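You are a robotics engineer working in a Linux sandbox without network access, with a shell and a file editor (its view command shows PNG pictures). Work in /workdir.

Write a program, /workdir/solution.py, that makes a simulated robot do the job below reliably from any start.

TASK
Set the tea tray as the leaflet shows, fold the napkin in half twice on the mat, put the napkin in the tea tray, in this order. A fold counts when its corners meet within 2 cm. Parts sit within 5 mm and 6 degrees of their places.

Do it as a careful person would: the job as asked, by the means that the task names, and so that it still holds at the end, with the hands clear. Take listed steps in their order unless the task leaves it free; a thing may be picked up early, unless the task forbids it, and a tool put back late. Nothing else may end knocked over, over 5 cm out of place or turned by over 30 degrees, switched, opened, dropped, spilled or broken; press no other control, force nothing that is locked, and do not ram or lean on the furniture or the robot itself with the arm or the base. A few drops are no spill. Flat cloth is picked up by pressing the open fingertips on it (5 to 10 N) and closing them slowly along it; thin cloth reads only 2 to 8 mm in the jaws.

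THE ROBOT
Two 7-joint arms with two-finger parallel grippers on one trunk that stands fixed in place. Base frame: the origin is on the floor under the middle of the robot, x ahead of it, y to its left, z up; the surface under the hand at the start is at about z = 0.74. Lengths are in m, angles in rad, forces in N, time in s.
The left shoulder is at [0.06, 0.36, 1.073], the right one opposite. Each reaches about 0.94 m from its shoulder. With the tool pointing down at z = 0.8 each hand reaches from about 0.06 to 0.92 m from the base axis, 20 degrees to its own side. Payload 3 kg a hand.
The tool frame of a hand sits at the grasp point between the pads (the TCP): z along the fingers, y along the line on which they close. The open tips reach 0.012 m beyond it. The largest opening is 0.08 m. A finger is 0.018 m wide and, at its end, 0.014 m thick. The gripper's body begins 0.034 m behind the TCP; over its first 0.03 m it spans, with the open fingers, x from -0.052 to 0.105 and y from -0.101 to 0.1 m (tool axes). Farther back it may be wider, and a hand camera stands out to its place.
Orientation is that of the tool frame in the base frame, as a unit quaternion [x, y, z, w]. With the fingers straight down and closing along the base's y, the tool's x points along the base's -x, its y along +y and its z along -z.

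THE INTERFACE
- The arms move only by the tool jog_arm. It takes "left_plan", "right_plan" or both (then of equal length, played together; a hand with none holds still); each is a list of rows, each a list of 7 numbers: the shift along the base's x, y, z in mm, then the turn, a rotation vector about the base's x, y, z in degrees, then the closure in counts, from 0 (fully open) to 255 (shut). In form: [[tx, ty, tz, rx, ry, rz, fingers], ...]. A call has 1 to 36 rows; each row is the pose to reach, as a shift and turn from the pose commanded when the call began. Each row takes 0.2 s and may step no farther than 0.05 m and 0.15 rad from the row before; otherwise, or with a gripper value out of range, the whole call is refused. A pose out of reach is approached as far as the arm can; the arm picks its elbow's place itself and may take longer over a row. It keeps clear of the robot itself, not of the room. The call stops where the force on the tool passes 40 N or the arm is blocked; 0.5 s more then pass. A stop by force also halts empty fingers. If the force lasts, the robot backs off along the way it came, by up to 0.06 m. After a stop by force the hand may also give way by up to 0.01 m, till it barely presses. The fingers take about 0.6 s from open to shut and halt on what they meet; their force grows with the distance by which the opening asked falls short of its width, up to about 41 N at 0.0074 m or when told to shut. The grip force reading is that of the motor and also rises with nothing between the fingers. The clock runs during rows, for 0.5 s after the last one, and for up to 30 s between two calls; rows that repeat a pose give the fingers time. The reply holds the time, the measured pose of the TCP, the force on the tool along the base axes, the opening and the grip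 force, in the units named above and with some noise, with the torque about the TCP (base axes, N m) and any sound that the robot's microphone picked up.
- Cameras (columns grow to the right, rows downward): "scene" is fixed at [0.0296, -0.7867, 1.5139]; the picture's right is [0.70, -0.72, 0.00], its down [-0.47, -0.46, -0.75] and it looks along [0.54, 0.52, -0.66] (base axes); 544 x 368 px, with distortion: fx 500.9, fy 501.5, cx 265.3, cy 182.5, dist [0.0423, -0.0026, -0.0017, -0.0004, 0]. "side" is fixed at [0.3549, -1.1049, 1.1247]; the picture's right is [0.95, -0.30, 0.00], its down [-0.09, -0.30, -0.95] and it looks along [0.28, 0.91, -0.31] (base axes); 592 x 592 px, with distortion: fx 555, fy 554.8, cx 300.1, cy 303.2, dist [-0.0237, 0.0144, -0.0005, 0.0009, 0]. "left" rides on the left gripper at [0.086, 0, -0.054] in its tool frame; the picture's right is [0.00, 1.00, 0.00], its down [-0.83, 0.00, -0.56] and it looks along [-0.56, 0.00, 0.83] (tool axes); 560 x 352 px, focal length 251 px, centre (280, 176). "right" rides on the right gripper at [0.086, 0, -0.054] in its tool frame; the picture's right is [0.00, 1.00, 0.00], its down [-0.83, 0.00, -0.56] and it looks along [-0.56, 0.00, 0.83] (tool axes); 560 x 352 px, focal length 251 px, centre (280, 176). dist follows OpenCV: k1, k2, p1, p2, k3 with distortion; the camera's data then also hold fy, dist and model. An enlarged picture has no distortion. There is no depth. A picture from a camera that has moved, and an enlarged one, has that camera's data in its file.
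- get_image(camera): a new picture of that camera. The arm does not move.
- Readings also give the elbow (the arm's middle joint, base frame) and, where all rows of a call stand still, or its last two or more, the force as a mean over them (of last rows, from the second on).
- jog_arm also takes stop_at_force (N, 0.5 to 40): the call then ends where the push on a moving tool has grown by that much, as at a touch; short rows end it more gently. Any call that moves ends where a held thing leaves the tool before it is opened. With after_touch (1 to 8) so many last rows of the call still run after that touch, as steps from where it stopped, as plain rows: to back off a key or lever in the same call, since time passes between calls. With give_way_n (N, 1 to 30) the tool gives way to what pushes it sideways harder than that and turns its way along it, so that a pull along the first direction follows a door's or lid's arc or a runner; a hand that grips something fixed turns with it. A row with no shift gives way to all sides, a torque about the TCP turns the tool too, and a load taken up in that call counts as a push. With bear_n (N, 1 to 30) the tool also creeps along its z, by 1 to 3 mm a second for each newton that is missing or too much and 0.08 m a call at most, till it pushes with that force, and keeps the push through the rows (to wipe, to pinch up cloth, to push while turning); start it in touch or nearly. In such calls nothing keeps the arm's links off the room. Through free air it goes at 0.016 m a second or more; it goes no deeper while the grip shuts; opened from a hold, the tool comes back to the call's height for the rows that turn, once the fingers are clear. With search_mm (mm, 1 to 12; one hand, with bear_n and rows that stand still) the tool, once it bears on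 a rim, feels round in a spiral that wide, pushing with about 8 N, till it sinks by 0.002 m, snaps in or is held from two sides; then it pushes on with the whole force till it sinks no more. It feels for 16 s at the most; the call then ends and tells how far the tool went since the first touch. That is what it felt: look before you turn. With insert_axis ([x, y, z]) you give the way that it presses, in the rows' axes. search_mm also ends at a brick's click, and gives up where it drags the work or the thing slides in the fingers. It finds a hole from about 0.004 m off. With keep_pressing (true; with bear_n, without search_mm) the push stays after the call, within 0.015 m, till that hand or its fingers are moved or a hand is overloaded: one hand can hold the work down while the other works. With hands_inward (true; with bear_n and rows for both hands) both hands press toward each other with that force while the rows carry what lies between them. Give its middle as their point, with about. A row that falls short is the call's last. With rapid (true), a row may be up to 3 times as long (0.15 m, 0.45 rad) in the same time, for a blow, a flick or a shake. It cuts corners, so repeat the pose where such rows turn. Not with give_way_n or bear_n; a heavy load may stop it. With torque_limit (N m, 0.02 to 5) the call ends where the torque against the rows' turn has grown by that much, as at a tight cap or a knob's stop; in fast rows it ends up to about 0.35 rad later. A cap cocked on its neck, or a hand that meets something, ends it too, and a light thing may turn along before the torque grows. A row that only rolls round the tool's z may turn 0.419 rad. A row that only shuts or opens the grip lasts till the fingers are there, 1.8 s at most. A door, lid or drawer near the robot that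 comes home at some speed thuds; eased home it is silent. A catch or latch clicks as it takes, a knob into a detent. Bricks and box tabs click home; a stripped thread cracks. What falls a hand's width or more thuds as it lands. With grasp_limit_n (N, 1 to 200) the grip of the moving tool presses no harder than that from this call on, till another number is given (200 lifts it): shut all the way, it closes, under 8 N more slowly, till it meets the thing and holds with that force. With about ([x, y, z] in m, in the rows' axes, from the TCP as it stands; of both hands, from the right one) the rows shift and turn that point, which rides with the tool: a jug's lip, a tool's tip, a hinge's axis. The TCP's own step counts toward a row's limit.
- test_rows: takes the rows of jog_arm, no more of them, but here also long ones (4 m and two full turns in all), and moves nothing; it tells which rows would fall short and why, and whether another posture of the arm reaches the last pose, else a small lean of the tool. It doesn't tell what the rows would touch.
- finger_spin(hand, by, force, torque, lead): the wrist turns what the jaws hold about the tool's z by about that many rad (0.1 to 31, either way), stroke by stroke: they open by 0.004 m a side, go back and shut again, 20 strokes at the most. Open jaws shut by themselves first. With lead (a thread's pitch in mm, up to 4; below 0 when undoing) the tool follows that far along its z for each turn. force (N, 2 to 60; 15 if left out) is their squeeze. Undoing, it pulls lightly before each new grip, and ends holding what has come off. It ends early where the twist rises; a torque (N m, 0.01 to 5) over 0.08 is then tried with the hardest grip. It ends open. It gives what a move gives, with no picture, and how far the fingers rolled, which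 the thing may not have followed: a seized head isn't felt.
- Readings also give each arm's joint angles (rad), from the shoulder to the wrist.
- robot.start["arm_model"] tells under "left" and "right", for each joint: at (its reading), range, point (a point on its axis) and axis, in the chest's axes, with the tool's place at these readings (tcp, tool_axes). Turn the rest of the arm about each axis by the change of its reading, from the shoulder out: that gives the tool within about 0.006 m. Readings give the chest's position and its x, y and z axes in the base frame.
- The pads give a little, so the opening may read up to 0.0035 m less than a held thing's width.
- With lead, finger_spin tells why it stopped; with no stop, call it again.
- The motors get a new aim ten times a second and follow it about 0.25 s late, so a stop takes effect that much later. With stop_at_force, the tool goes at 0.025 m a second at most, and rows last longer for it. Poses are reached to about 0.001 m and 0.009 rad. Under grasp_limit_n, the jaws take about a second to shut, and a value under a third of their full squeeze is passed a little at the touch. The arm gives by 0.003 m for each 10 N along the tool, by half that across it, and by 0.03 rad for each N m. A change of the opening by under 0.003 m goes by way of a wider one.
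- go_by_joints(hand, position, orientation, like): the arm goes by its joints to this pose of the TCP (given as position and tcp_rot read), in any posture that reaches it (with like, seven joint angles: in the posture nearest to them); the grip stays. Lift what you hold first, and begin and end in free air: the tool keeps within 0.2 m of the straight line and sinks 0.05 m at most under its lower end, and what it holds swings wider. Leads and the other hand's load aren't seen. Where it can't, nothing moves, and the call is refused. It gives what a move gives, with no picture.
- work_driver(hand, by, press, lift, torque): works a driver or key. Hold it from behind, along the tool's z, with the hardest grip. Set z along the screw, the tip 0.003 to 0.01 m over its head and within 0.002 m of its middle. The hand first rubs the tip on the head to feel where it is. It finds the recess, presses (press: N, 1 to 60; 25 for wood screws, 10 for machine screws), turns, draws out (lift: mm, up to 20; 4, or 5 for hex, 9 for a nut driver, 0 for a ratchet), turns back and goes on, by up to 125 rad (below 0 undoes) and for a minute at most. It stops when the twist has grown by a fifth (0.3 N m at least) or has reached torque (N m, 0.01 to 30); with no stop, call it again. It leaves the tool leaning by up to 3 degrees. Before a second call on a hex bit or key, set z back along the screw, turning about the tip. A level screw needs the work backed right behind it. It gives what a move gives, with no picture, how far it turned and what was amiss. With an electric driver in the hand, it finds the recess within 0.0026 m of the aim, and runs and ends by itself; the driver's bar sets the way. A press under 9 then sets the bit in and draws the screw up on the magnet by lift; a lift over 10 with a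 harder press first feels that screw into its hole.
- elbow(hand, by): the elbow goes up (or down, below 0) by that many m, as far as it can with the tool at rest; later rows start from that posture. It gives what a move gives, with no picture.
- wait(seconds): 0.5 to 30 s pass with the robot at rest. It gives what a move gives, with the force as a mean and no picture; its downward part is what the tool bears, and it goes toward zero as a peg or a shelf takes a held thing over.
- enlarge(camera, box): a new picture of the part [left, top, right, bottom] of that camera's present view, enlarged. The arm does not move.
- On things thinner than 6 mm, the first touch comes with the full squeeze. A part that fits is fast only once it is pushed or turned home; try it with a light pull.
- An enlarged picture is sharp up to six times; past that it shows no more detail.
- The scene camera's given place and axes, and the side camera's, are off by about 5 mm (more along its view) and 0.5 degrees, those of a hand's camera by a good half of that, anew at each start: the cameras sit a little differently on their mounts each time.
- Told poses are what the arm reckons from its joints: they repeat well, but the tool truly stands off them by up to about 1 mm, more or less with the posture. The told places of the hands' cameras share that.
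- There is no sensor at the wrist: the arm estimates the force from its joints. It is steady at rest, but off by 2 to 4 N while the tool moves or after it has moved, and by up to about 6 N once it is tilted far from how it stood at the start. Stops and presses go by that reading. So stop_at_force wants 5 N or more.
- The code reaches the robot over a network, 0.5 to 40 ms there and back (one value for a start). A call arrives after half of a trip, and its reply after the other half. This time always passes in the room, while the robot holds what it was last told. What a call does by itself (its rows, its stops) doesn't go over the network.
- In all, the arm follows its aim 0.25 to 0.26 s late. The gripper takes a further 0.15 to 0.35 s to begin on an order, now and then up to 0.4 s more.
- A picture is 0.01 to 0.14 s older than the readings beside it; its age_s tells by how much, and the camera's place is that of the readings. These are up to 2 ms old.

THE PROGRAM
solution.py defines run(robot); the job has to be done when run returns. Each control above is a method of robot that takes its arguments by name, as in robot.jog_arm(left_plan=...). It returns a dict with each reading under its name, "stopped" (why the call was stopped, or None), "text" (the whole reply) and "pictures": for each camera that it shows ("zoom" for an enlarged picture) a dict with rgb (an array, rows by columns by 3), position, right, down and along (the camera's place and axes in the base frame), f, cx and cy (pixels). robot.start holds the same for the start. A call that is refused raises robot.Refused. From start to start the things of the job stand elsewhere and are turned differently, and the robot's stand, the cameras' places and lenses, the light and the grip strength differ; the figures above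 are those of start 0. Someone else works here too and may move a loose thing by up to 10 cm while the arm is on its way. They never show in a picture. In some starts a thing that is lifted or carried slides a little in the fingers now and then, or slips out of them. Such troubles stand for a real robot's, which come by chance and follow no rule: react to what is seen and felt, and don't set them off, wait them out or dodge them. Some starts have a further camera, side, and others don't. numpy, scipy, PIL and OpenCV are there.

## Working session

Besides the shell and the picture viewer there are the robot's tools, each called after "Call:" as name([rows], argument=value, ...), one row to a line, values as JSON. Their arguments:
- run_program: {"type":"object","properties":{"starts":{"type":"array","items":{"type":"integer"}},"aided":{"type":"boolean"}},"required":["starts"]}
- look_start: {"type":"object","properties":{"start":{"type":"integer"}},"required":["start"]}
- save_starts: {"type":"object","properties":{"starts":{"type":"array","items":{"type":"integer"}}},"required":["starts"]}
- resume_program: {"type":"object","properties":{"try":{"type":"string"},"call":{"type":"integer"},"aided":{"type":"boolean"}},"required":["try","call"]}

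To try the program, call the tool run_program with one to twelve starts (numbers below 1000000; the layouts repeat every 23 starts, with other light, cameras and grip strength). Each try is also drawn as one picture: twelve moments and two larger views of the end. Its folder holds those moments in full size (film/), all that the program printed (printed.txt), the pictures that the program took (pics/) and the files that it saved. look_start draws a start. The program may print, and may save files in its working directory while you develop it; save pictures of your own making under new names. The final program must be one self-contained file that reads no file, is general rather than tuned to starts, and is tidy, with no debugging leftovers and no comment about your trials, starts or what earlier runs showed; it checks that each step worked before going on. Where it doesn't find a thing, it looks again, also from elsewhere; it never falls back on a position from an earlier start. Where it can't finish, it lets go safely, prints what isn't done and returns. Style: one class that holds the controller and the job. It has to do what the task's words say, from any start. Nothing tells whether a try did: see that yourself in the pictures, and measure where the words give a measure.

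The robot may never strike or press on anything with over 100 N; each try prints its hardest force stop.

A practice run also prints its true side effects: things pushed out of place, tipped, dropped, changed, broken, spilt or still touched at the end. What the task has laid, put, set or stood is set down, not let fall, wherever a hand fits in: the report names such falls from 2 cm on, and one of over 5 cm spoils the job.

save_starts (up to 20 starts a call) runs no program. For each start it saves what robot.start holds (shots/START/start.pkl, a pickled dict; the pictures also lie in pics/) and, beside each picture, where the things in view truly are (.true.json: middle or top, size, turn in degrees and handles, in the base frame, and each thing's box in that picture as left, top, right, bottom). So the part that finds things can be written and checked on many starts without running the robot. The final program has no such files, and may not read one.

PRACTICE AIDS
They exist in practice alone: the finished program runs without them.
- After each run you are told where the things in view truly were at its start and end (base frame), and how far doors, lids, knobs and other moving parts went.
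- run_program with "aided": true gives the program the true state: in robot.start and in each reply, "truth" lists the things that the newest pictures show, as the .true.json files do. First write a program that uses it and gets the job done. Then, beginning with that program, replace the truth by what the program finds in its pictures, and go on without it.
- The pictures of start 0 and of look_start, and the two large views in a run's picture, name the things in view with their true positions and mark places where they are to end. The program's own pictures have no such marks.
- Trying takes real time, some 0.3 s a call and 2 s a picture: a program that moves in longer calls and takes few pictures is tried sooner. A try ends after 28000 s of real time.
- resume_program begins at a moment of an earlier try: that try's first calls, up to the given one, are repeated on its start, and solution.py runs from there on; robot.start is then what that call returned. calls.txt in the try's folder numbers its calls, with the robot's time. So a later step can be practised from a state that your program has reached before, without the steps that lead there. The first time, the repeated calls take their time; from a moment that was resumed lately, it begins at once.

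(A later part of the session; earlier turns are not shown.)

```bash
cd /workdir/src; cat 8_run.py
```

```text
    # ---------------------------------------------------------------- spreading the napkin out

    def halve(self):
        """Works the napkin open till it lies flat, and makes the first fold; returns that fold or None."""
        strokes, treated, last, tried = 0, [], None, 0
        for _ in range(70):
            cloth = self.look_at_napkin()
            share, tucked = cloth["area"] / NAPKIN ** 2, tried < 30 and self.tucked(cloth, 0.85 - 0.003 * tried)
            edges = self.middles(cloth) if not tucked and share > max(0.995 - 0.005 * tried, 0.93) else []
            if edges:
                plan, fold = self.fold_first(cloth, edges)
                if fold:
                    return fold
                if plan or self.recentre(cloth):
                    continue
            if share > 0.7 and strokes < (8 if share > 0.93 else 4 if last == "square" or share > 0.86 else 2):
                strokes, tried = strokes + 1, tried + 1
                if self.smooth(cloth, treated) or self.recentre(cloth):
                    continue
            if last in ("triangle", "sheet") and self.part_layers(cloth):
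                last = None
                continue
            strokes, treated, last = 0, [], self.open_out(cloth, last)
        return None

    def open_out(self, cloth, last=None):
        """Makes the most promising lay that is in reach; returns its name."""
        return next((name for name, choices in self.ways_to_open(cloth, last) if self.lay(name, cloth, choices)), None)

    def tucked(self, cloth, clear):
        """Tells whether a tip doesn't look like a corner of the plaid or, ending a short side, not clearly so."""
        quad = self.quad(cloth)
        tips = np.array([corner["tip"] for corner in quad])
        sides = np.minimum(*(length(tips - np.roll(tips, step, 0)) for step in (1, -1)))
        return any(corner["score"] < (clear if side < NAPKIN - 0.007 else 0.66) for corner, side in zip(quad, sides))

    @staticmethod
    def far_end(cloth, way):
        """The middle of the napkin's farthest end in that direction."""
        depths = cloth["inside"] @ way
        end = cloth["inside"][depths > depths.max() - 0.005].mean(0)
        return end + (depths.max() - end @ way) * way

    def smooth(self, cloth, treated):
        """Pulls the worse diagonal long from both ends, and lays over what stands up at them.

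        One that has been `treated` before is dragged by its better end, which rolls out a flap that lies under the other.
        """
        def line(tip, out, pull):
            if tip["score"] > 0.85:
                return tip["at"] + 0.022 * tip["inward"] + vec(0, 0, 0, pull)[:, None] * out
            return self.far_end(cloth, out) + vec(-0.045, 0.012, -0.03, pull - 0.03)[:, None] * out

        quad = self.quad(cloth)
        good, bad = min((sorted(quad[first::2], key=lambda tip: -tip["score"]) for first in (0, 1)),
                        key=lambda ends: length(ends[0]["at"] - ends[1]["at"]) + 0.08 * ends[1]["score"])
        way, blunt = normed(good["at"] - bad["at"]), bad["score"] < 0.78
        short = max(0.467 - np.ptp(cloth["inside"] @ way) - 0.012 * blunt, 0)
        turn = sum(abs(way @ before) > 0.7 for before in treated) % 3
        treated.append(way)
        if blunt and turn and short < 0.035 and self.unhook(cloth, way, turn == 1):
            return True
        stretches = [[line(good, way, share * short + 0.005), line(bad, -way, (1 - share) * short + 0.005)]
                     for share in ((0, 0.5, 1) if blunt else (0.5, 0, 1))] + [[line(bad, -way, short + 0.008)]]
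        start, pull = good["at"] + 0.022 * good["inward"], np.clip(2 * short + 0.025, 0.05, 0.1)
        drags = [[(start, start + share * pull * unit(heading(way) + swing))] for share in (1, 0.6) for swing in (0, 35, -35)]
        return any(map(self.stroke, drags + stretches if blunt and turn == 2 else stretches + drags))

    def unhook(self, cloth, way, may_leave):
        """Draws a corner that is bent under like a hook off the mat or, if it lies there, back on: the mat's edge pulls it open.

        The way leads from that corner across the napkin. Tells whether a stroke was made.
        """
        hook, normals = self.far_end(cloth, -way), unit(self.mat[2] + vec(0, 90, 180, 270))
        beyond = normals @ (hook - self.mat[:2]) - np.tile(self.mat_half, 2)
        edge, options = beyond.argmax(), []
        if beyond[edge] > 0.018:
            for share, (swing, span) in itertools.product((1, 0.75, 0.5), ((0, 0.41), (40, 0.29), (-40, 0.29))):
                along = unit(heading(way) + swing)
                start, slant = hook + share * span * along, -along @ normals[edge]
                if slant > 0.45:
                    options.append((0.2 * (1 - share) - 0.05 * slant, start, (beyond[edge] + 0.03) / slant * along))
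        elif may_leave:
            for edge, blend in itertools.product(np.flatnonzero(normals @ way < -0.3), (0.6, 0, -0.4)):
                along = normed(normals[edge] - blend * way)
                shift = (0.04 - beyond[edge]) / (along @ normals[edge]) * along
                brushed = max(0.01 - self.room(at_height(self.napkin + shift, CLOTH_Z + 0.01)).min(), 0)
                options.append((length(shift) + 4 * brushed + 0.04 * abs(blend - 0.6), hook + 0.035 * way, shift))
        return any(self.stroke([(start, start + shift)]) for _, start, shift in sorted(options, key=lambda option: option[0]))

    def recentre(self, cloth):
        """Drags a napkin that lies open to the place where the hands work on it best."""
        site = self.sites("sheet")[0][0]
        starts = np.array([tip["at"] + 0.03 * tip["inward"] for tip in self.quad(cloth)])
        arms = starts - starts.mean(0)
        ends = self.footprint("sheet", site).mean(0) + arms @ axes(wrap(site[2] + 45 - heading(arms[0] - arms[2]), 0, 90))
        lines = sorted(zip(starts, ends), key=lambda line: (line[0] - line[1]) @ (line[0] - starts.mean(0)))
        return length(ends - starts).max() > 0.025 and (self.stroke(lines[:2]) or self.stroke(lines[:1]))

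    def triangle(self, cloth):
        """The two ends of the outline's longest span and the point farthest from it, each with the way into the cloth."""
        inside = cloth["inside"]
        hull = cv2.convexHull(inside.astype(np.float32))[:, 0].astype(float)
        spans = length(hull[:, None] - hull)
        ends = hull[list(np.unravel_index(spans.argmax(), spans.shape))]
        heights = abs((hull - ends[0]) @ unit(heading(ends[1] - ends[0]) + 90))
        tips = [dict(at=tip, inward=normed(inside[length(inside - tip) < 0.05].mean(0) - tip)) for tip in (*ends, hull[heights.argmax()])]
        return tips, spans.max() > 0.39, heights.max() > 0.17

    def part_layers(self, cloth):
        """Where the napkin is doubled along a diagonal, draws the upper tip off the lower one."""
        (_, _, apex), long, high = self.triangle(cloth)
        start = apex["at"] + 0.055 * apex["inward"]
        return long and high and cloth["area"] < 0.6 * NAPKIN ** 2 and self.stroke([(start, start - 0.08 * apex["inward"])])

    def ways_to_open(self, cloth, last):
        """The lays that may open the napkin further, the most promising first, each with its choices of grips.

        The end of a rope that hung lowest is a corner, while the end by which it was held may be none.
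        """
        def grip(tip):
            inward = normed(tip["edges"].sum(0)) if "edges" in tip else tip["inward"]
            return vec(*(tip["at"] + CORNER_DEPTH * inward), heading(inward))

        corners = [dict(corner, cost=4 * (0.9 - corner["score"])) for corner in cloth["corners"] if corner["score"] > 0.68]
        pairs, roped = [], last == "rope"
        for mixed, plain in itertools.permutations(corners, 2):
            differ = mixed["begins"] != plain["begins"]
            if np.ptp(mixed["begins"]) > 0 and differ.sum() == 1 and length(mixed["at"] - plain["at"]) < NAPKIN + 0.02:
                pairs.append((mixed["cost"] + plain["cost"], (mixed, plain) if differ[1] else (plain, mixed)))
        tips, long, high = self.triangle(cloth)
        if long:
            ends = np.array([tip["at"] for tip in tips[:2]])
            sides = [corner for corner in corners if corner["score"] > 0.85 * roped
                     and 0.12 < min(length(corner["at"] - ends)) and max(length(corner["at"] - ends)) < NAPKIN + 0.02]
            for side, end in itertools.product(sides or [dict(tips[2], cost=0.6)] * int(high and not roped), tips[:2]):
                bulk_on_right = (end["at"] - side["at"]) @ unit(grip(side)[2] + 90) > 0
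                pairs.append((side["cost"] + 0.4, (side, end) if bulk_on_right else (end, side)))
        if cloth["area"] > 0.55 * NAPKIN ** 2:
            quad, pairs, choices = self.quad(cloth), [], []
            for index in range(4):
                before, a, b, after = (quad[index - back] for back in (3, 2, 1, 0))
                cost = 4 * (0.9 - max(a["score"], b["score"])) + 1.5 * (0.9 - min(a["score"], b["score"])) + 12 * abs(0.32 - length(a["at"] - b["at"]))
                along = normed(b["at"] - a["at"])
                sides = normed(after["at"] - b["at"]), normed(before["at"] - a["at"])
                pairs.append((cost, (b, a)))
                choices.append((cost, np.array([[*(tip["at"] + 0.024 * side - 0.045 * sign * along), heading(side) + 90 * sign]
                                                for tip, side, sign in zip((b, a), sides, (1, -1))])))
            if cloth["area"] > 0.66 * NAPKIN ** 2:
                yield "square", choices
        yield "sheet", [(cost, np.array([grip(tip) for tip in pair])) for cost, pair in sorted(pairs, key=lambda pair: pair[0])[:4]]
        if long:
            yield "triangle", [(0, np.array([grip(tip) for tip in pair])) for pair in (tips[:2], tips[1::-1])]
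        held = [roped and length(tip["at"] - self.left_at) < 0.12 for tip in corners + tips]
        yield "rope", [(tip.get("cost", 1.5) + 3.5 * again, grip(tip)[None]) for tip, again in zip(corners + tips, held)]
        inner = cloth["inside"][np.argsort(length(cloth["inside"] - vec(0.55, self.mat[1])))[len(cloth["inside"]) // 20]]
        yield "rope", [(0, vec(*inner, yaw)[None]) for yaw in (0, 60, 120)]

    # ---------------------------------------------------------------- folding the napkin

    def fold_first(self, cloth, edges):
        """Lifts the flat napkin by the middles of two opposite edges and lays it down doubled; returns plan and fold."""
        options = [option for a, b, begins in edges for option in ((a, b, self.next_corner(begins, 2)), (b, a, begins))]
        choices = [(cost, np.array([placed(left, (0.002, inset, 90)), placed(right, (-0.002, inset, 90))]))
                   for cost, inset in ((0, 0.022), (1.5, 0.044)) for left, right, _ in options]
        plan = self.lay("first", cloth, choices)
        if not plan or not plan["done"]:
            return plan, None
        begins = next(option[2] for option, (_, grips) in zip(2 * options, choices) if grips is plan["grips"])
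        return plan, dict(facing=plan["site"][2], begins=begins, long=NAPKIN)

    def trim(self, fold):
        """Pulls the top layer of the doubled napkin till its corners fit and the lower edge shows; tells if it made a stroke."""
        frame, shown, aside = axes(fold["facing"]), -fold["gaps"][:, 0], fold["gaps"][1, 1]
        worse, corners = 0 if shown[0] > shown[2] else 2, fold["tops"][::2] + 0.024 * vec((1, -1), (1, 1)) @ frame
        both = [(start, start + (0.006 - own) * frame[0] + aside * frame[1]) for start, own in zip(corners, shown[::2])]
        if shown[::2].min() > 0.014 and self.stroke(both):
            return True
        if abs(aside) > 0.007:
            index = 0 if aside > 0 else 2
            inside, pull = 0.024, (min(0.004 - shown[index], 0), aside)
        elif shown[worse] > 0.012:
            index, inside, pull = worse, 0.024, (0.006 - shown[worse], 0)
        elif fold["widths"].max() > 0.01:
            index, inside, pull = 2 * fold["widths"].argmax(), 0.1, (fold["widths"].max() + 0.003, 0)
        elif shown[1] > 0.013:
            index, inside, pull = 1, 0.024, (0.009 - shown[1], 0)
        elif shown[1] < 0.0055:
            index, inside, pull = 1, 0.1, (0.012 - shown[1], 0)
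        else:
            return False
        start = fold["tops"][index] + vec(inside, 0.024 * (index - 1)) @ frame
        return self.stroke([(start, start + vec(*pull) @ frame)])

    def quarter(self, fold):
        """Lifts the doubled napkin by the middles of its fold and of its open edge and lays it down; tells whether it did."""
        for attempt in range(10):
            if not self.read_fold(self.look_at_napkin(), fold) or abs(fold["widths"]).max() > 0.07:
                return False
            if attempt < 6 and self.trim(fold):
                continue
            if abs(fold["widths"] + 0.003).max() > 0.018:
                return False
            cloth, facing = fold["cloth"], fold["facing"]
            begins, frame = self.next_corner(fold["begins"], -1), axes(facing)
            _, far = self.fit_plaid(cloth, vec(*(fold["tops"][1] + NAPKIN / 2 * frame[0]), facing - 90), begins,
                                    (-0.033, 0.033), (-0.06, -0.024), 0.009)
            near = fold["tops"][1] + vec(0.02, fold["gaps"][1, 1] / 2) @ frame
            grips = np.array([[*(self.border(cloth, far[:2] - 0.04 * frame[0], facing) - 0.013 * frame[0]), facing + 180],
                              [*(self.border(cloth, near, facing + 180) + 0.009 * frame[0]), facing]])
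            plan = self.lay("second", cloth, [(0, grips + vec(*(0.001 * frame[1]), 0))])
            if not plan:
                return False
            if plan["done"]:
                fold.update(facing=plan["site"][2], begins=begins, long=NAPKIN / 2)
                return True
        return False

    def corner_spread(self, fold):
        """How far apart the four corners lie: from the layers that show, and from how much longer or wider the top one is."""
        frame, top, (shown, right) = axes(fold["facing"]), fold["tops"][2], fold["gaps"][2]
        wider = 2 * (self.border(fold["cloth"], top + vec(0.03, 0.125) @ frame, fold["facing"] + 90) - top) @ frame[1] - NAPKIN
        return np.hypot(max(fold["widths"][1], 0) - min(shown, 0), max(0.7 * (wider - 0.005), 0) - min(right, 0))

    def even(self, fold):
        """Works on the twice folded napkin till its four corners meet; tells whether they do.

        A stroke draws the top layer over those that show or back from beyond them, and a drag by the closed corner
        lines the layers up behind it.
        """
        for attempt in range(6):
            if not self.read_fold(self.look_at_napkin(toward=fold["facing"] + 225), fold):
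                return False
            apart, middle = self.corner_spread(fold), self.napkin.mean(0)
            if apart < (0.015 if attempt < 2 else 0.018) and fold["scores"][1] > 0.7:
                return True
            if attempt == 5 or apart > 0.07:
                break
            (shown, right), frame = fold["gaps"][2], axes(fold["facing"])
            pull = vec(shown + 0.003 if shown < -0.008 else 0.7 * max(fold["widths"][1], 0), min(right + 0.002, 0))
            start = fold["tops"][2] + vec(0.024 if pull[0] < 0.004 else 0.07, 0.024) @ frame
            may_stroke = length(pull) > 0.005 and (attempt != 3 or self.ground(middle) != MAT_Z)
            if not (may_stroke and self.stroke([(start, start + pull @ frame)])):
                turns = fold["facing"] + np.arange(-75, 166, 30)
                ends = np.r_[at_height(middle + 0.19 * unit(turns), turns), at_height(self.mat[:2] + 0.08 * unit(turns), turns)]
                self.drag(fold, ends, self.mat, self.mat_half)
        return False

    def drag(self, fold, ends, area, half):
        """Draws the folded napkin by its closed corner to one of the ends, within that area, and notes how it then faces."""
        hand, inside, way = self.tray_hand, fold["cloth"]["inside"], fold["facing"] + 45
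        depths = (inside @ unit(way)).max() - inside @ unit(way)
        grip = vec(*(inside[depths < 0.012].mean(0) - (DRAG_DEPTH - 0.008) * unit(way)), way)
        plan = self.carry_out("drag", fold["cloth"], self.plan_drag(grip, ends, area, half))
        if plan:
            place = plan["site"] if plan["done"] else vec(*self.aim[hand][:2], way + self.aim[hand][3] - plan["ways"][hand][0][3])
            self.napkin, fold["facing"] = placed(place, DRAG_OUTLINE)[:, :2], place[2] - 45

    def stow(self, fold):
        """Draws the folded napkin over the rim into the tray; tells whether it lies well there."""
        turns = np.outer((-1, 1), (35, 50, 65, 90, 115, 130, 145)).ravel()
        for _ in range(6):
            self.look_at_tray()
            middle = placed(self.tray, (*COMPARTMENT, 0))
            self.drag(fold, placed(middle, at_height(0.088 * unit(turns), turns)), middle, COMPARTMENT_HALF)
            if not self.even(fold):
                break
            if (abs((self.napkin - middle[:2]) @ axes(middle[2]).T) < COMPARTMENT_HALF + 0.012).all():
                return True
        return False

    def reopen(self, fold):
        """Draws the top layer's open corners off the others and lifts the napkin by them."""
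        if not self.read_fold(self.look_at_napkin(), fold):
            return
        ends, pull = ([0, 2], (-0.08, 0)) if fold["long"] == NAPKIN else ([2], (-0.07, 0.06))
        frame = axes(fold["facing"])
        starts = [fold["tops"][end] + vec(0.024, 0.024 * (end - 1)) @ frame for end in ends]
        lines = [(start, start + pull @ frame) for start in starts]
        if self.stroke(lines) or sum(self.stroke([line]) for line in lines):
            cloth, peeled = self.look_at_napkin(), fold["tops"][ends] + pull @ frame
            self.open_out(dict(cloth, corners=[corner for corner in cloth["corners"] if length(corner["at"] - peeled).min() < 0.05]))

    def place_napkin(self):
        """Folds the napkin twice and lays it in the tray; a fold that doesn't hold is opened and made anew."""
        for _ in range(6):
            fold = self.halve()
            if not fold:
                break
            if self.quarter(fold) and self.even(fold) and self.stow(fold):
                return
            self.reopen(fold)
        raise RuntimeError("its corners do not meet")

    # ---------------------------------------------------------------- the job

    def clear_hands(self):
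        """Sets down whatever the hands still hold, opens them and takes them out of the way."""
        for hand in HANDS:
            if self.width(hand) > 0.001 and self.aim[hand][6] == 0:
                self.touch(hand, PINCH_Z)
                self.set_fingers({hand: 1000 * self.width(hand) + 14})
                self.load[hand] = None
        self.rise([hand for hand in HANDS if self.aim[hand][2] < 0.9] or HANDS[:1], 0.08)
        if self.wall is not None:
            self.travel({hand: self.rest(hand) for hand in HANDS})

    def run(self):
        steps = [("find the things", self.survey), ("set the tray", self.set_tray),
                 ("fold the napkin twice and lay it in the tray", self.place_napkin), ("check the tray", self.set_tray)]
        try:
            while steps:
                steps[0][1]()
                del steps[0]
        except Exception as trouble:
            print(f"Not done: {', '.join(name for name, _ in steps)} ({trouble}).")
        self.clear_hands()


def run(robot):
    TeaTrayJob(robot).run()
```

```bash
cd /workdir/src; cat 6_cloth_see.py 7_cloth.py
```

```text
    # ---------------------------------------------------------------- seeing the napkin

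    def flatten(self, picture, centre, half):
        """The picture laid on the mat: where it shows the napkin, and how red that is there."""
        points = self.plane(centre, (half, half), CELL, CLOTH_Z)
        shows = self.sample(picture, self.napkin_pixels(picture), points)
        red = self.sample(picture, np.clip(picture["colour"][..., 0] + 0.1, 0, 0.9), points)
        return dict(points=points[..., :2], layers=np.dstack([shows, red]))

    def look_at_napkin(self, toward=None):
        """A view of the whole napkin, with its outline and corners; from over its middle, or its end `toward` that heading."""
        for attempt in range(6):
            if not len(self.napkin):
                self.search(attempt)
                continue
            middle = (self.napkin.min(0) + self.napkin.max(0)) / 2
            ring = unit(np.arange(0, 360, 15))
            cover = self.napkin[np.argmax(self.napkin @ ring.T, 0)] + (0.05 + 0.02 * attempt) * ring
            target = middle if toward is None else self.napkin[np.argmax(self.napkin @ unit(toward))]
            cloth = self.flatten(self.view(HANDS, target, cover, 0.48 + 0.025 * attempt), middle, 0.4)
            shows = cloth["layers"][..., 0]
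            pieces = self.blobs((shows > 0.5) & (self.room(at_height(cloth["points"], 0.78), ["tray"]) > 0.004), 1500)
            self.napkin = cloth["points"][pieces[0]][::40] if pieces else np.zeros((0, 2))
            if not pieces:
                self.shed()
                continue
            if attempt >= 2 or not (self.morph(pieces[0], cv2.MORPH_DILATE, 3) & np.isnan(shows)).any():
                return self.describe(cloth, ndimage.binary_fill_holes(pieces[0]))
        raise RuntimeError("the napkin was not found")

    def describe(self, cloth, mask):
        shows = cloth["layers"][..., 0]
        shows[...] = np.where(np.isnan(shows), np.nan, mask)
        cloth.update(inside=cloth["points"][mask], area=mask.sum() * CELL ** 2, tips=self.tips(cloth))
        corners = [self.fit_corner(cloth, *tip) for tip in cloth["tips"]]
        cloth["corners"] = []
        for corner in sorted(corners, key=lambda corner: -corner["score"]):
            if corner["score"] > 0.55 and all(length(corner["at"] - other["at"]) > 0.02 for other in cloth["corners"]):
                cloth["corners"].append(corner)
        return cloth

    @staticmethod
    def quad(cloth):
        """The four points of the outline that span the most, anticlockwise: place, way into the cloth and score as a corner."""
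        inside = cloth["inside"]
        hull = cv2.convexHull(inside.astype(np.float32))[:, 0].astype(float)
        cross = np.outer(hull[:, 0], hull[:, 1]) - np.outer(hull[:, 1], hull[:, 0])
        triangles = cross[:, :, None] + cross[None] + cross.T[:, None]
        i, j = np.unravel_index(np.argmax(triangles.max(2) - triangles.min(2)), cross.shape)
        result = []
        for tip in hull[[i, triangles[i, j].argmin(), j, triangles[i, j].argmax()]]:
            near = [corner for corner in cloth["corners"] if length(corner["at"] - tip) < 0.14 * (corner["score"] - 0.45)]
            if near:
                blunt = max(length(inside - near[0]["at"]).min() - 0.003, 0)
                result.append(dict(near[0], tip=tip, inward=normed(near[0]["edges"].sum(0)), score=near[0]["score"] - 10 * blunt))
            else:
                result.append(dict(at=tip, tip=tip, inward=normed(inside[length(inside - tip) < 0.04].mean(0) - tip), score=0.4))
        return result

    def tips(self, cloth):
        """The points at which the outline juts out, each with the direction that leads into the cloth."""
        shows, radius = cloth["layers"][..., 0], int(0.024 / CELL)
        mask = shows > 0.5
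        disc = cv2.getStructuringElement(cv2.MORPH_ELLIPSE, (2 * radius + 1,) * 2) / (np.pi * radius ** 2)
        share = cv2.filter2D(np.nan_to_num(shows), -1, disc)
        rim = mask & ~self.morph(mask, cv2.MORPH_ERODE, 1) & (share < 0.4)
        inside, tips = cloth["points"][mask], []
        for point in cloth["points"][rim][np.argsort(share[rim])]:
            if all(length(point - tip) > 0.025 for tip, _ in tips):
                tips.append((point, normed(inside[length(inside - point) < 0.04].mean(0) - point)))
        return tips[:12]

    @staticmethod
    def read(cloth, points):
        """The view's layers at points of the mat, given as rows by columns."""
        cells = ((points - cloth["points"][0, 0]) / CELL).astype(np.float32)
        return cv2.remap(cloth["layers"], cells[..., 1], cells[..., 0], cv2.INTER_LINEAR, borderValue=(np.nan,) * 4)

    @staticmethod
    def plaid(material):
        """How red the napkin is at these places, measured from its white corner."""
        white = np.clip(0.5 + (PLAID / 6 - abs(wrap(material - PLAID / 6, 0, PLAID))) / 0.003, 0, 1)
        return (1 - 0.7 * white[..., 0]) * (1 - 0.7 * white[..., 1])

    def fit_patch(self, cloth, place, offsets, red, inside, stages):
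        """Moves a patch, given as offsets from a place (x, y, angle), to where it fits best: (score, place)."""
        known = np.isfinite(inside)
        plain = inside > 0.5
        red = normed(red[plain] - red[plain].mean())
        for reach, swing in stages:
            places = place + np.stack(grid(*[np.linspace(-r, r, 7) for r in (*np.broadcast_to(reach, 2), swing)]), -1)
            places[:, :2] = place[:2] + (places[:, :2] - place[:2]) @ axes(place[2])
            points = places[:, None, :2] + offsets[:, :1] * unit(places[:, 2])[:, None] + offsets[:, 1:] * unit(places[:, 2] + 90)[:, None]
            shows, seen = np.moveaxis(self.read(cloth, points), -1, 0)
            seen = np.nan_to_num(seen[:, plain], nan=0.45)
            wrong = np.nan_to_num(abs(shows - inside), nan=0.3)
            scores = normed(seen - seen.mean(1, keepdims=True)) @ red - wrong[:, plain].mean(1)
            if (known & ~plain).any():
                scores -= 0.8 * wrong[:, known & ~plain].mean(1)
            place = places[np.argmax(scores)]
        return scores.max(), place

    def fit_corner(self, cloth, tip, inward):
        """The napkin's corner that fits a tip best: its place, its two edges and where in the plaid they begin."""
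        steps = np.r_[-0.009, -0.006, -0.003, np.arange(0.002, 0.047, 0.003)]
        offsets = np.stack(grid(steps, steps), -1)
        inside = (offsets > 0).all(1).astype(float)
        fits = []
        for begins in itertools.product((0, PLAID / 3), repeat=2):
            fits.append((*self.fit_patch(cloth, vec(*tip, heading(inward) - 45), offsets, self.plaid(offsets + begins), inside,
                                         ((0.006, 21), (0.002, 6))), begins))
        score, place, begins = max(fits, key=lambda fit: fit[0])
        return dict(score=score, at=place[:2], edges=axes(place[2]), begins=vec(*begins))

    def fit_plaid(self, cloth, place, begins, along, across, reach):
        """Moves a place (x, y, angle) that stands for a corner of the plaid till the checks in a box beside it fit."""
        offsets = np.stack(grid(np.arange(*along, 0.003), np.arange(*across, 0.003)), -1)
        return self.fit_patch(cloth, place, offsets, self.plaid(offsets + begins), np.ones(len(offsets)),
                              ((reach, 9), (0.003, 3), (0.001, 1)))

    @staticmethod
    def next_corner(begins, steps=1):
        """Where in the plaid the edges begin at the corner that comes so many steps later, anticlockwise."""
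        for _ in range(steps % 4):
            begins = vec(begins[1], PLAID / 3 - begins[0])
        return begins

    def border(self, cloth, start, way):
        """The point at which a strip that leads that way from the start leaves the cloth."""
        along, aside = np.arange(0, 0.07, 0.0005), np.linspace(-0.012, 0.012, 9)
        strip = start + aside[:, None, None] * unit(way + 90) + along[:, None] * unit(way)
        return start + 0.0005 * np.median(np.nansum(self.read(cloth, strip)[..., 0], 1)) * unit(way)

    def middles(self, cloth):
        """The middles of opposite edges that lie flat, found by counting the checks from a clear corner.

        Each entry holds both middles (x, y, the edge's direction) and where in the plaid the first edge begins.
        """
        found = []
        for corner, back in itertools.product([tip for tip in self.quad(cloth) if tip["score"] > 0.8], (0, 1)):
            begins, places = self.next_corner(corner["begins"], -back), [vec(*corner["at"], heading(corner["edges"][0]) - 90 * back)]
            for along, across in [(checks * (1 - 2 * back), 0) for checks in (1.0, 2.0, 2.0)] + [(0, 2.0)] * 5:
                score, place = self.fit_plaid(cloth, placed(places[-1], (along * PLAID, across * PLAID, 0)), begins, (-0.03, 0.03),
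                                              (-0.042, -0.006) if across else (0.006, 0.042), 0.006)
                if score < 0.6:
                    break
                places.append(place)
            else:
                pair = places[3], places[-1] + vec(0, 0, 180)
                misses = [length(self.border(cloth, placed(place, (0, 0.03, 0))[:2], place[2] - 90) - place[:2]) for place in pair]
                central = length((pair[0] + pair[1])[:2] / 2 - cloth["inside"].mean(0)) < 0.028
                if central and max(misses) < 0.0045 and all(length(place[:2] - other[0][:2]) > 0.05 for place in pair for other in found):
                    found.append((*pair, begins))
        return found

    def read_fold(self, cloth, fold):
        """Measures a folded napkin, given roughly which way its fold faces and how its top layer's plaid begins.

        Tells whether it has that shape. If so the fold gains, for the left end, the middle and the right end
        of the open edge: the top layer's places there, and the gaps (along, aside) to the layer under it.
        """
        tips = np.array([tip["at"] for tip in self.quad(cloth)])
        tips = np.roll(tips, -np.argmax(tips @ unit(fold["facing"] + 45)), 0)
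        sides = np.roll(tips, -1, 0) - tips
        if (abs(length(sides) - np.tile([NAPKIN / 2, fold["long"]], 2)) > 0.045).any():
            return False
        facing = heading(sides[3] - sides[1] + (sides[2] - sides[0]) @ axes(90)) - 90
        frame, tops, gaps, scores, widths = axes(facing), [], [], [], []
        for index, side in ((1, 1), (2, -1)):
            inner = tips[index] + vec(0.03, -0.03 * side) @ frame
            outer = self.border(cloth, inner, facing + 180) + self.border(cloth, inner, facing + 90 * side) - inner
            fits = [self.fit_plaid(cloth, vec(*(outer + vec(along, -across * side) @ frame), facing + 90 * (index - 2)),
                                   self.next_corner(fold["begins"], index - 2), (0.004, 0.046), (0.004, 0.046), 0.012)
                    for along, across in ((0.01, 0.008), (0.03, 0.008), (0.01, 0.028))]
            score, top = max(fits, key=lambda fit: fit[0] + 0.15 * (fit is fits[0]))
            own = top[2] - 90 * (index - 2)
            inner = top[:2] + vec(0.022, -0.022 * side) @ axes(own)
            gaps.append([(length(self.border(cloth, inner, own + turn) - inner) - 0.023) * sign for turn, sign in ((180, -1), (90 * side, side))])
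            widths.append(2 * (self.border(cloth, top[:2] + vec(0.125, -0.045 * side) @ frame, facing) - top[:2]) @ frame[0] - NAPKIN)
            tops.append(top[:2])
            scores.append(score)
        _, middle = self.fit_plaid(cloth, vec(*np.mean(tops, 0), facing - 90), self.next_corner(fold["begins"], -1),
                                   (-0.033, 0.033), (0.004, 0.04), 0.011)
        inner = middle[:2] + 0.022 * frame[0]
        aside = gaps[0][1] + gaps[1][1]
        gaps.insert(1, [0.023 - length(self.border(cloth, inner, facing + 180) - inner), aside])
        tops.insert(1, middle[:2])
        fold.update(facing=facing, tops=np.array(tops), gaps=np.array(gaps), widths=vec(*widths), scores=vec(*scores), cloth=cloth)
        return True


    # ---------------------------------------------------------------- planning a lay

    def assignments(self, name):
        """The ways to give the holds of a lay to the hands."""
        return [(self.tray_hand,)] if name == "drag" else list(itertools.permutations(HANDS, len(LAYS[name]["holds"])))

    @staticmethod
    def handy(hand, xy, yaw):
        """The yaw, taken round to where the wrist has its range at that place."""
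        return wrap(yaw, heading(xy - SHOULDER[hand][:2]) - 45 * SIDE[hand])

    @staticmethod
    def crowding(room, wanted=0.015):
        return 20 * np.maximum(wanted - room, 0) + 200 * np.maximum(min(wanted, 0) - room, 0)

    def pinches(self, name, hold, hand, grips, wanted=0.015):
        """The poses, by flip and tilt, in which the hand can take the grips (x, y, yaw), and what each costs.

        Near its shoulder the arm is too stiff to bear gently on the mat.
        """
        lay, xy = LAYS[name], grips[..., None, None, :2]
        tilts, flips = vec(*lay["tilts"][hold]), vec(*lay["flips"])[:, None]
        yaw = self.handy(hand, xy, grips[..., None, None, 2] + flips)
        poses = pose(xy, PINCH_Z, yaw, tilts[:, None] * unit(yaw), lay["opening"])
        stiff = 12 * np.maximum(0.44 - length(xy - SHOULDER[hand][:2]), 0)
        return poses, self.crowding(self.slack({hand: poses}), wanted) + stiff + 0.0002 * ((tilts - tilts[0]) ** 2 + flips)

    def footprint(self, name, sites):
        """Points of the napkin as it lies after the lay at these sites."""
        back, front, half = LAYS[name]["covers"]
        x, y = grid(np.linspace(back, front, 5), np.linspace(-half, half, 5))
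        return placed(sites[..., None, :], np.c_[x, y, 0 * x])[..., :2]

    def sites(self, name):
        """The best frames (x, y, yaw) for a lay, with their costs: on the mat, clear of things, good for the next grips."""
        lay = LAYS[name]
        to_end = (-np.mean(lay["covers"][:2]), 0, 0)
        if name not in self.best_sites:
            x, y, yaw = grid(np.linspace(-0.12, 0.08, 11), np.linspace(-0.15, 0.15, 11), np.arange(0, 360, 15))
            sites = placed(placed(self.mat, np.c_[x, y, yaw]), to_end)
            cloth = self.footprint(name, sites)
            overhang = np.maximum((abs((cloth - self.mat[:2]) @ axes(self.mat[2]).T) - self.mat_half).max(-1) + 0.015, 0)
            off_table = np.maximum(self.table[0] - cloth, cloth - self.table[1]).max(-1)
            room = np.minimum(self.room(at_height(cloth, CLOTH_Z + 0.01)), -off_table).min(-1)
            costs = ((6 if lay["exact"] else 2) * (overhang.max(-1) + 3 * overhang.mean(-1))
                     + 0.5 * self.crowding(room, 0.04) + 0.3 * np.hypot(x, y))
            best = self.varied(sites, costs, 1500)
            sites, costs = sites[best], costs[best] + self.strain(name, sites[best])
            best = self.varied(sites, costs, 600)
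            sites, costs = sites[best], costs[best]
            costs += 1.5 * np.concatenate([self.ease(lay["then"][0], placed(some[:, None], lay["then"][1:]))
                                           for some in np.array_split(sites, 12)])
            if name == "second":
                costs += 0.3 * (1 - (unit(sites[:, 2] + 45) * normed(self.tray[:2] - sites[:, :2])).sum(1))
            if name == "first":
                for own in sites[:, 2] == np.unique(sites[:, 2])[:, None]:
                    plan = self.plan_lay("second", [(0, placed(sites[own][costs[own].argmin()], lay["then"][1:]))])
                    costs[own] += 0.6 * plan["cost"] if plan else 6
            best = self.varied(sites, costs, 200)
            costs = costs[best] - self.strain(name, sites[best])
            self.best_sites[name] = sites[best], costs - costs[0]
        return self.best_sites[name]

    @staticmethod
    def varied(sites, costs, count):
        """Picks that many cheap sites, and among them some of every yaw that is not too dear."""
        better = ((sites[:, None, 2] == sites[:, 2]) & (costs < costs[:, None])).sum(1)
        return np.argsort(costs + 15 * better / count)[:count]

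    def strain(self, name, sites):
        """What the hardest end of the lay's way costs the hands at each site."""
        lay, costs = LAYS[name], {}
        ends = vec(lay["way"][0], lay["way"][-1])
        for (hold, (aside, yaw)), hand in itertools.product(enumerate(lay["holds"]), HANDS):
            places = placed(sites[:, None, None], [(x, aside, yaw) for x in ends[:, 0]])
            yaws = self.handy(hand, places[..., :2], places[..., 2] + vec(*lay["flips"])[:, None])
            costs[hold, hand] = self.leaned(hand, pose(places, ends[:, 1], yaws), lay["tilts"][hold][:1])[1].max(-1).min(-1)
        return np.min([sum(costs[pair] for pair in enumerate(hands)) for hands in self.assignments(name)], 0)

    def ease(self, name, grips):
        """What it costs to take each of these sets of grips with room to spare."""
        return np.min([self.first_poses(name, hands, grips, 0.028)[1].min((-1, -2)) for hands in self.assignments(name)], 0)

    def leaned(self, hand, poses, tilts, ahead=None):
        """The poses, each with the lean that suits it best, and what they cost; near the mat level tips are best."""
        along = [tilt * unit(poses[..., 3]) for tilt in tilts]
        outward = normed(poses[..., :2] - SHOULDER[hand][:2])
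        leans = along + [along[0] + angle * outward for angle in (12, 22, 32, 44)]
        leans = np.stack(leans + ([] if ahead is None else [along[0] + angle * ahead for angle in (-12, 12, 22)]), -2)
        options = pose(poses[..., None, :2], poses[..., None, 2], poses[..., None, 3], leans, 0)
        uneven = abs((leans * unit(options[..., 3] + 90)).sum(-1)) * (options[..., 2] < 0.78)
        costs = self.crowding(self.slack({hand: options})) + 0.0001 * length(leans - along[0][..., None, :]) ** 2 + 0.02 * uneven
        return pick_along(options, costs.argmin(-1)), costs.min(-1)

    def plan_lay(self, name, choices):
        """The best of the choices (cost, grips) for a lay: its site and each hand's poses from the pinch on; or None."""
        lay, options, (sites, site_costs) = LAYS[name], [], self.sites(name)
        for (cost, grips), hands in itertools.product(choices, self.assignments(name)):
            starts, start_costs = self.first_poses(name, hands, grips)
            if start_costs.min() > 1.2:
                continue
            cost += (0.5 if name == "second" else 3.5) * sum(length(grips[:, :2] - miss).min() < 0.025 for miss in self.misses)
            swing = wrap(sites[:, 2] - 90 - heading(grips[-1, :2] - grips[0, :2])) if len(hands) == 2 else 0 * site_costs
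            totals, ways = (cost + site_costs + 2e-5 * swing ** 2)[:, None, None] + start_costs, []
            for hold, hand in enumerate(hands):
                aside, yaw = lay["holds"][hold]
                aside = np.sign(aside) * min(abs(aside), length(grips[0, :2] - grips[-1, :2]) / 2 + lay["widen"])
                places = placed(sites[:, None], [(x, aside, yaw) for x, _ in lay["way"]])[:, None]
                twist = wrap(sites[:, 2] + yaw - grips[hold, 2] - swing)
                first = starts[hand][:, 0, 3] if hold == 0 else starts[hand][0, :, 3]
                yaws = (first + (swing + twist)[:, None])[..., None]
                if len(hands) == 1:
                    yaws = self.handy(hand, places[..., -1:, :2], yaws)
                way, costs = self.leaned(hand, pose(places, vec(*lay["way"])[:, 1], yaws), lay["tilts"][hold])
                totals = totals + np.expand_dims(costs.max(-1), 2 - hold)
                ways.append(way)
            if len(hands) == 2:
                room = self.slack(dict(zip(hands, (ways[0][:, :, None], ways[1][:, None]))))
                totals += self.crowding(room.min(-1), 0.008)
            else:
                totals -= 0.4 * SIDE[hands[0]] * (sites[:, 1, None, None] + grips[0, 1])
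            for site, *flips in np.transpose(np.unravel_index(np.argsort(totals, None)[:8], totals.shape)):
                options.append((totals[(site, *flips)], sites[site], grips,
                                {hand: [starts[hand][tuple(flips)], *ways[hold][site, flips[hold]]] for hold, hand in enumerate(hands)}))
        plans = []
        for cost, site, grips, ways in sorted(options, key=lambda option: option[0])[:16]:
            ways = self.lifted(name, ways)
            rows = self.rows({hand: way[0] for hand, way in ways.items()}, ways, 0.1, 30)
            idle = {OTHER[hand]: self.aside(OTHER[hand], own) for hand, own in rows.items() if len(rows) == 1}
            cost += self.crowding(self.slack({**rows, **idle}).min(), 0.005)
            plans.append(dict(cost=cost, site=site, grips=grips, ways=ways, idle=idle, done=False))
        return min((plan for plan in plans if plan["cost"] < 7), key=lambda plan: plan["cost"], default=None)

    def first_poses(self, name, hands, grips, wanted=0.015):
        """The best poses for taking the grips, and their costs, by the flip of the first hand and of the second."""
        poses, costs = {}, 0
        for hold, hand in enumerate(hands):
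            own, own_costs = self.pinches(name, hold, hand, grips[..., hold, :], wanted)
            others = (-3, -1) if hold == 0 else (-4, -2)
            poses[hand] = np.expand_dims(own, (others[0] - 1, others[1] - 1))
            costs = costs + np.expand_dims(own_costs, others)
        shape = (*costs.shape[:-2], -1)
        together = self.crowding(self.between(*(self.arm(hand, own) for hand, own in poses.items())), 0.004) if len(hands) == 2 else 0
        poses = {hand: np.broadcast_to(own, (*costs.shape, 7)).reshape(*shape, 7) for hand, own in poses.items()}
        costs = (costs + together).reshape(shape)
        return {hand: pick_along(own, costs.argmin(-1)) for hand, own in poses.items()}, costs.min(-1)

    def lifted(self, name, ways):
        """The ways with the poses that lead from the pinch up to where the napkin hangs, turning about the hands' middle."""
        ends = np.array([way[:2] for way in ways.values()])
        middles, spans = ends[..., :2].mean(0), ends[0, :, :2] - ends[-1, :, :2]
        swing = wrap(heading(spans[1]) - heading(spans[0]))
        shares = vec(0, 0, 0.2, 0.4, 0.6, 0.8)
        heights = vec(0.2, 0.9, 1, 1, 1, 1) if LAYS[name]["exact"] else vec(0.1, 0.4, 0.7, 0.9, 1, 1)
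        line = np.interp(shares, (0, 1), length(spans))[:, None] * unit(heading(spans[0]) + shares * swing)
        result = {}
        for hold, (hand, way) in enumerate(ways.items()):
            xy = middles[0] + shares[:, None] * (middles[1] - middles[0]) + (0.5 - hold) * line
            poses = pose(xy, way[0][2] + heights * (way[1][2] - way[0][2]), way[0][3] + shares * (way[1][3] - way[0][3]))
            result[hand] = np.array([way[0], *self.leaned(hand, poses, [way[0][4:6] @ unit(way[0][3])])[0], *way[1:]])
        return result

    def trails(self, grip, ends, area, half):
        """The curves (x, y, heading) on which the folded napkin is best drawn from the grip to one of the ends, and their costs.

        It has to swing clear of things, is not to be pushed, and is to come to lie within `half` of the frame `area`.
        """
        end, leave, arrive, out, back = grid(range(len(ends)), (-80, -40, 0, 40, 80), (-60, -30, 0, 30, 60), (0.15, 0.35, 0.6), (0.2, 0.4, 0.6, 0.85))
        ends, span = ends[end], length(ends[end, :2] - grip[:2])
        controls = np.stack(np.broadcast_arrays(grip[:2], grip[:2] + (out * span)[:, None] * unit(grip[2] + leave),
                                                ends[:, :2] - (back * span)[:, None] * unit(ends[:, 2] + arrive), ends[:, :2]), 1)
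        share, power = np.linspace(0, 1, 25)[:, None], np.arange(4)
        trails = at_height(vec(1, 3, 3, 1) * share ** power * (1 - share) ** power[::-1] @ controls, grip[2])
        for before, now in zip(trails.transpose(1, 0, 2), trails.transpose(1, 0, 2)[1:]):
            now[:, 2] = wrap(heading(now[:, :2] - before[:, :2] + DRAG_PIVOT * unit(before[:, 2])), before[:, 2])
        steps = np.diff(trails[..., :2], axis=1)
        pushed = np.maximum(0.2 * length(steps) - (steps * unit(trails[:, 1:, 2])).sum(-1), 0).sum(1)
        cloth = placed(trails[:, ::2, None], DRAG_OUTLINE)[..., :2]
        brushed = np.maximum(0.015 - self.room(at_height(cloth, 0.775), ["tray"]), 0)
        off_table = np.maximum(np.maximum(self.table[0] - cloth, cloth - self.table[1]).max(-1), 0)
        overhang = np.maximum((abs((cloth[:, -1] - area[:2]) @ axes(area[2]).T) - half).max(-1) + vec(0, 0, 0, 0, 0.018)[[*range(5)] * 2], 0)
        far = np.maximum(length(trails[..., :2] - SHOULDER[self.tray_hand][:2]).max(1) - 0.8, 0)
        costs = (length(steps).sum(1) + 25 * pushed + 4 * (brushed + 0.5 * off_table).sum((1, 2)) + 30 * overhang.max(1) + 15 * far
                 + 0.002 * abs(np.diff(trails[..., 2])).sum(1))
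        best = np.argsort(costs)[:160]
        return trails[best], costs[best]

    def plan_drag(self, grip, ends, area, half):
        """The best of the trails that the arm can follow, as the plan of a lay; or None."""
        hand, (trails, costs) = self.tray_hand, self.trails(grip, ends, area, half)
        starts, start_costs = self.first_poses("drag", [hand], grip[None] + vec(0, 0, 90))
        to_go = np.cumsum(length(np.diff(trails[:, ::-1, :2], axis=1, prepend=trails[:, -1:, :2])), 1)[:, ::-1]
        heights = np.minimum(np.interp(self.room(at_height(trails, 0.79), ["tray"]), (0.03, 0.07), (0.865, 0.815)),
                             np.interp(to_go, (0, 0.05, 0.1, 0.16), (0.778, 0.8, 0.82, 0.87)))
        wanted = starts[hand][:, 0, 3, None, None] + trails[..., 2] - grip[2]
        middle = heading(trails[..., :2] - SHOULDER[hand][:2]) - 45 * SIDE[hand]
        yaws = np.clip(wanted, middle - 146, middle + 146)
        ways, way_costs = self.leaned(hand, pose(trails, heights, yaws)[:, :, 2::2], (0,), unit(trails[:, 2::2, 2]))
        left_at = shifted(ways[:, :, -1], LAYS["drag"]["leave"] * unit(trails[:, -1, 2]), opening=46)
        totals = (start_costs[:, :1] + costs + way_costs.max(-1) + 2 * way_costs.mean(-1)
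                  + 0.0006 * abs(wanted - yaws).max(-1) ** 2 + self.crowding(self.slack({hand: left_at}), 0.002))
        plans = []
        for flip, index in np.transpose(np.unravel_index(np.argsort(totals, None)[:6], totals.shape)):
            start = starts[hand][flip, 0]
            way = {hand: np.array([start, shifted(start, z=0.03, opening=0), *ways[flip, index]])}
            rows = self.rows({hand: start}, way, 0.1, 30)
            idle = {OTHER[hand]: self.aside(OTHER[hand], rows[hand])}
            cost = totals[flip, index] + self.crowding(self.slack({**rows, **idle}).min(), 0.0)
            plans.append(dict(cost=cost, site=trails[index, -1], grips=grip[None] + vec(0, 0, 90), ways=way, idle=idle, done=False))
        return min((plan for plan in plans if plan["cost"] < 14), key=lambda plan: plan["cost"], default=None)
```

```bash
cd /workdir/dev; cat build.sh c1.py x12.py x7.py; cat lg3.sh; cat sec.py; nproc
```

```text
#!/bin/bash
cd /workdir; cat src/[0-8]*.py > dev/clean.py; cat dev/clean.py dev/tail.py "$@" > solution.py; python3 -c "import runpy;runpy.run_path(\"solution.py\")"; wc -l dev/clean.py
CLOTH_LOG=False
for _name in 'halve quarter stow lay pinch let_go offset stroke recentre part_layers'.split(): _trace(_name)
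def _truth(s,tag):
    t=_T.get('napkin')
    if not t: return
    c=np.array(t['own_corners'])[:,:2]; d=np.sort([length(c[i]-c[j]) for i in range(4) for j in range(i)])
    _log('           FOLD',tag,'dists',(1000*d).round().astype(int).tolist(),'open',t['lies_open'],'mid',t['centre'][:2])
_look=TeaTrayJob.look_at_napkin
def _look2(s,*a,**k):
    _stack.append('look'); c=_look(s,*a,**k); _stack.pop(); q=s.quad(c); P=np.array([k['at'] for k in q])
    _log(f"{s.now['time']:6.1f} #{s._calls}   LOOK p{_n[0]} area {c['area']/NAPKIN**2:.2f}",*[f"{k['score']:.2f}" for k in q],(1000*length(P-np.roll(P,1,0))).astype(int),(1000*length(P[:2]-P[2:])).astype(int)); _truth(s,''); return c
TeaTrayJob.look_at_napkin=_look2
_rf=TeaTrayJob.read_fold
def _rf2(s,c,f):
    pickle.dump({k:f[k] for k in('facing','begins','long')},open(f'fold{_n[0]:03d}.pkl','wb')); r=_rf(s,c,f); t=_T.get('napkin')
    if not r: _log('           READ none'); return r
    r=f
    tr=''
    if t:
        C=np.array(t['own_corners'])[:,:2]; fr=axes(r['facing'])
        tr=[(1000*(C[length(C-top)<.06]-top)@fr.T).round().astype(int).tolist() for top in r['tops'][::2]]
    _log('           READ',(1000*r['gaps']).round().astype(int).tolist(),'w',(1000*r['widths']).round().astype(int).tolist(),r['scores'].round(2),(f'est{1000*s.corner_spread(r):.0f}' if r['long']<.2 else ''),'true',tr); return True
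TeaTrayJob.read_fold=_rf2
_plan=TeaTrayJob.plan_lay
def _plan2(s,name,ch):
    pl=_plan(s,name,ch)
    if pl: _log(f"           PLAN {name} cost {pl['cost']:.2f} site {_fmt(pl['site'])}",*[f"{h[0]} {w[0][:2].round(3)} {w[0][3]:.0f}>{w[-1][3]:.0f} t{w[0][4:6]@unit(w[0][3]):.0f} L{length(w[:,4:6]).max():.0f}" for h,w in pl['ways'].items()])
    elif ch: _log('           NOPLAN',name,len(ch))
    return pl
TeaTrayJob.plan_lay=_plan2
_call3=TeaTrayJob.call
def _call4(s,control,**k):
    if control in('go_by_joints','elbow'): b=s.now[k['hand']+'_joint angles']
    r=_call3(s,control,**k)
    if control in('go_by_joints','elbow'): _log('           JOINTS',control,k['hand'],np.round(b,1).tolist(),np.round(s.now[k['hand']+'_joint angles'],1).tolist(),r['stopped'])
    if 'leant' in r['text'] and r['stopped']: _log('           ELBOWS',s.now['left_elbow'],s.now['right_elbow'],s.wall)
    return r
TeaTrayJob.call=_call4
for _name in 'regrip drag trim'.split(): _trace(_name)
_pd=TeaTrayJob.plan_drag
def _pd2(s,*a):
    pl=_pd(s,*a)
    if pl: w=pl['ways'][s.tray_hand]; _log(f"           PLAN drag cost {pl['cost']:.2f} from {_fmt(a[0])} site {_fmt(pl['site'])} yaw {w[0,3]:.0f}>{w[-1,3]:.0f} L{length(w[:,4:6]).max():.0f} z{w[:,2].max():.3f}")
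    else: _log('           NOPLAN drag',_fmt(a[0]))
    return pl
TeaTrayJob.plan_drag=_pd2
for _name in 'even reopen shed smooth unhook clear_hands'.split(): _trace(_name)
def _run(s):
    try: s.survey(); s.set_tray(); s.place_napkin(); s.set_tray(); _log('DONE')
    finally: s.clear_hands()
TeaTrayJob.run=_run
def _truth(s,tag):
    t=_T.get('napkin')
    if not t: return
    c=np.array(t['own_corners']); d=np.sort([length(c[i,:2]-c[j,:2]) for i in range(4) for j in range(i)])
    _log('           FOLD',tag,'dists',(1000*d).round().astype(int).tolist(),('z'+str((1000*c[:,2]-743).round().astype(int).tolist()) if d[-1]<.1 else ''),'open',t['lies_open'],'mid',t['centre'][:2])
_c5=TeaTrayJob.call
def _c6(s,control,**k):
    if s.now['time']>CAP and control=='enlarge': raise RuntimeError('cap')
    return _c5(s,control,**k)
TeaTrayJob.call=_c6
CAP=1300
#!/bin/bash
./lg2.sh "$@" | sed -E 's/ d[0-9]+,[0-9]+,[0-9]+( z\S+)?( [^R]|x|$)/\2/; s/ true .*\]\]\]//; s/ z\[[^]]*\]//; s/ \[[0-9. ]+\]//; s/ . the (left|right) (upper arm|forearm) leant.*/ LEANT/' | awk '/^==/{printf "\n%s\n",$0;next}{printf "%s|",$0}' | sed -E 's/ p[0-9]+ / /g; s/ +/ /g; s/(:-?[0-9]\.[0-9])[0-9]/\1/g; s/READ //g; s/\[\[/[/g; s/\]\]+/]/g; s/\],\[/;/g; s/Error\(.cap.\)//g'
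import re,glob,sys,ast,numpy as np
for d in sorted(sum((glob.glob(f'/workdir/runs/{r}_*') for r in sys.argv[1:]),[])):
    L=open(d+'/log.txt').read().split('\n'); rd=None
    for i,l in enumerate(L):
        m=re.search(r'READ (\[\[.*?\]\]) w (\[.*?\])',l)
        if m and 'est' not in l: rd=m
        if re.search(r' lay \[second',l):
            blk=[]
            for k in L[i+1:]:
                blk.append(k)
                if 'READ' in k: break
            t='\n'.join(blk); pl=re.search(r'PLAN second cost \S+ site \[(.*?)\](.*)',t); e=re.search(r'READ (\[\[.*?\]\]) w (\[.*?\]).*est(\d+) true (.*)',t)
            if not pl or not e: continue
            ws=[re.findall(r'([lr])\[[^]]*\] F\[[^]]*\] w(\S+)',k) for k in blk if ' g' in k and 'touch' not in k and 'F[' in k]
            T=np.array(ast.literal_eval(e[4])[1])
            print(d[-11:],ast.literal_eval(rd[1])[1],re.findall(r'([lr]) \[.*?\] \S+ (t\S+)',pl[2]),[' '.join(f'{h}{1000*float(w):.1f}' for h,w in x) for x in ws],'RG' if 'regrip' in t else '',sorted(T[:,0].tolist()),np.ptp(T[:,1]) if len(T) else '','sh',ast.literal_eval(e[1])[0][0])
2
```

```bash
cd /workdir/dev; ls ../runs | sed 's/_start.*//' | uniq -c | awk '$1>3{printf "%s(%s) ",$2,$1}'; echo; python3 sec.py 100 109 | cut -c1-220
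```

```text
004(4) 007(5) 008(4) 009(4) 042(12) 043(12) 048(8) 049(4) 050(12) 052(8) 053(10) 054(12) 058(12) 061(12) 062(12) 080(12) 098(12) 100(12) 109(12) 
100_start52 [-12, -2] [('r', 't4'), ('l', 't16')] ['l0.0 r1.6', 'l6.8']  [-1, -1, 7, 13] 37 sh -11
100_start55 [-10, 4] [('r', 't4'), ('l', 't16')] ['l2.2 r7.0', 'l2.6'] RG [-19, -19, 0, 8] 34 sh -19
100_start55 [-9, -4] [('r', 't4'), ('l', 't16')] ['l8.6 r1.6', 'l2.8'] RG [0, 6, 23, 25] 24 sh 2
100_start58 [-11, 4] [('r', 't-4'), ('l', 't16')] ['l0.0 r7.5', 'l6.2 r7.8']  [-1, 0, 9, 20] 18 sh -2
100_start65 [-12, -5] [('l', 't20'), ('r', 't16')] ['l0.0 r7.6', 'r2.5', 'l7.6'] RG [1, 5, 16, 22] 16 sh 1
109_start46 [-6, 1] [('r', 't4'), ('l', 't16')] ['l1.9 r7.2', 'l2.3', 'l2.7'] RG [-21, -18, 3, 9] 8 sh -6
109_start47 [-9, 0] [('l', 't12'), ('r', 't16')] ['l3.3 r1.9', 'r2.6'] RG [-16, -13, 1, 30] 20 sh -3
109_start48 [-8, 1] [('l', 't12'), ('r', 't11')] ['l3.2 r2.0', 'r2.8'] RG [-19, -9, 3, 15] 18 sh -2
109_start50 [-9, -5] [('l', 't12'), ('r', 't16')] ['l2.3 r2.3', 'r4.9'] RG [-18, -16, 1, 18] 28 sh 2
109_start51 [-6, 3] [('r', 't12'), ('l', 't16')] ['l1.9 r3.0', 'l1.9', 'l8.1'] RG [-2, 0, 1, 5] 11 sh -1
109_start54 [-6, -3] [('l', 't4'), ('r', 't21')] ['l1.8 r2.2', 'r1.9', 'r2.7'] RG [-1, -1, 8, 14] 3 sh 0
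109_start57 [-7, 3] [('r', 't-4'), ('l', 't21')] ['l2.4 r7.1', 'l3.1']  [-3, 1, 4, 14] 13 sh 1
109_start60 [-6, 0] [('r', 't4'), ('l', 't21')] ['l4.4 r1.6', 'l4.4'] RG [-2, 2, 8, 10] 3 sh 0
109_start66 [-8, -2] [('l', 't12'), ('r', 't21')] ['l6.0 r2.6']  [-1, 0, 6, 30] 26 sh -1
109_start67 [-13, 0] [('l', 't4'), ('r', 't11')] ['l7.2 r2.3', 'r2.9'] RG [-3, 1, 4, 21] 13 sh 1
```

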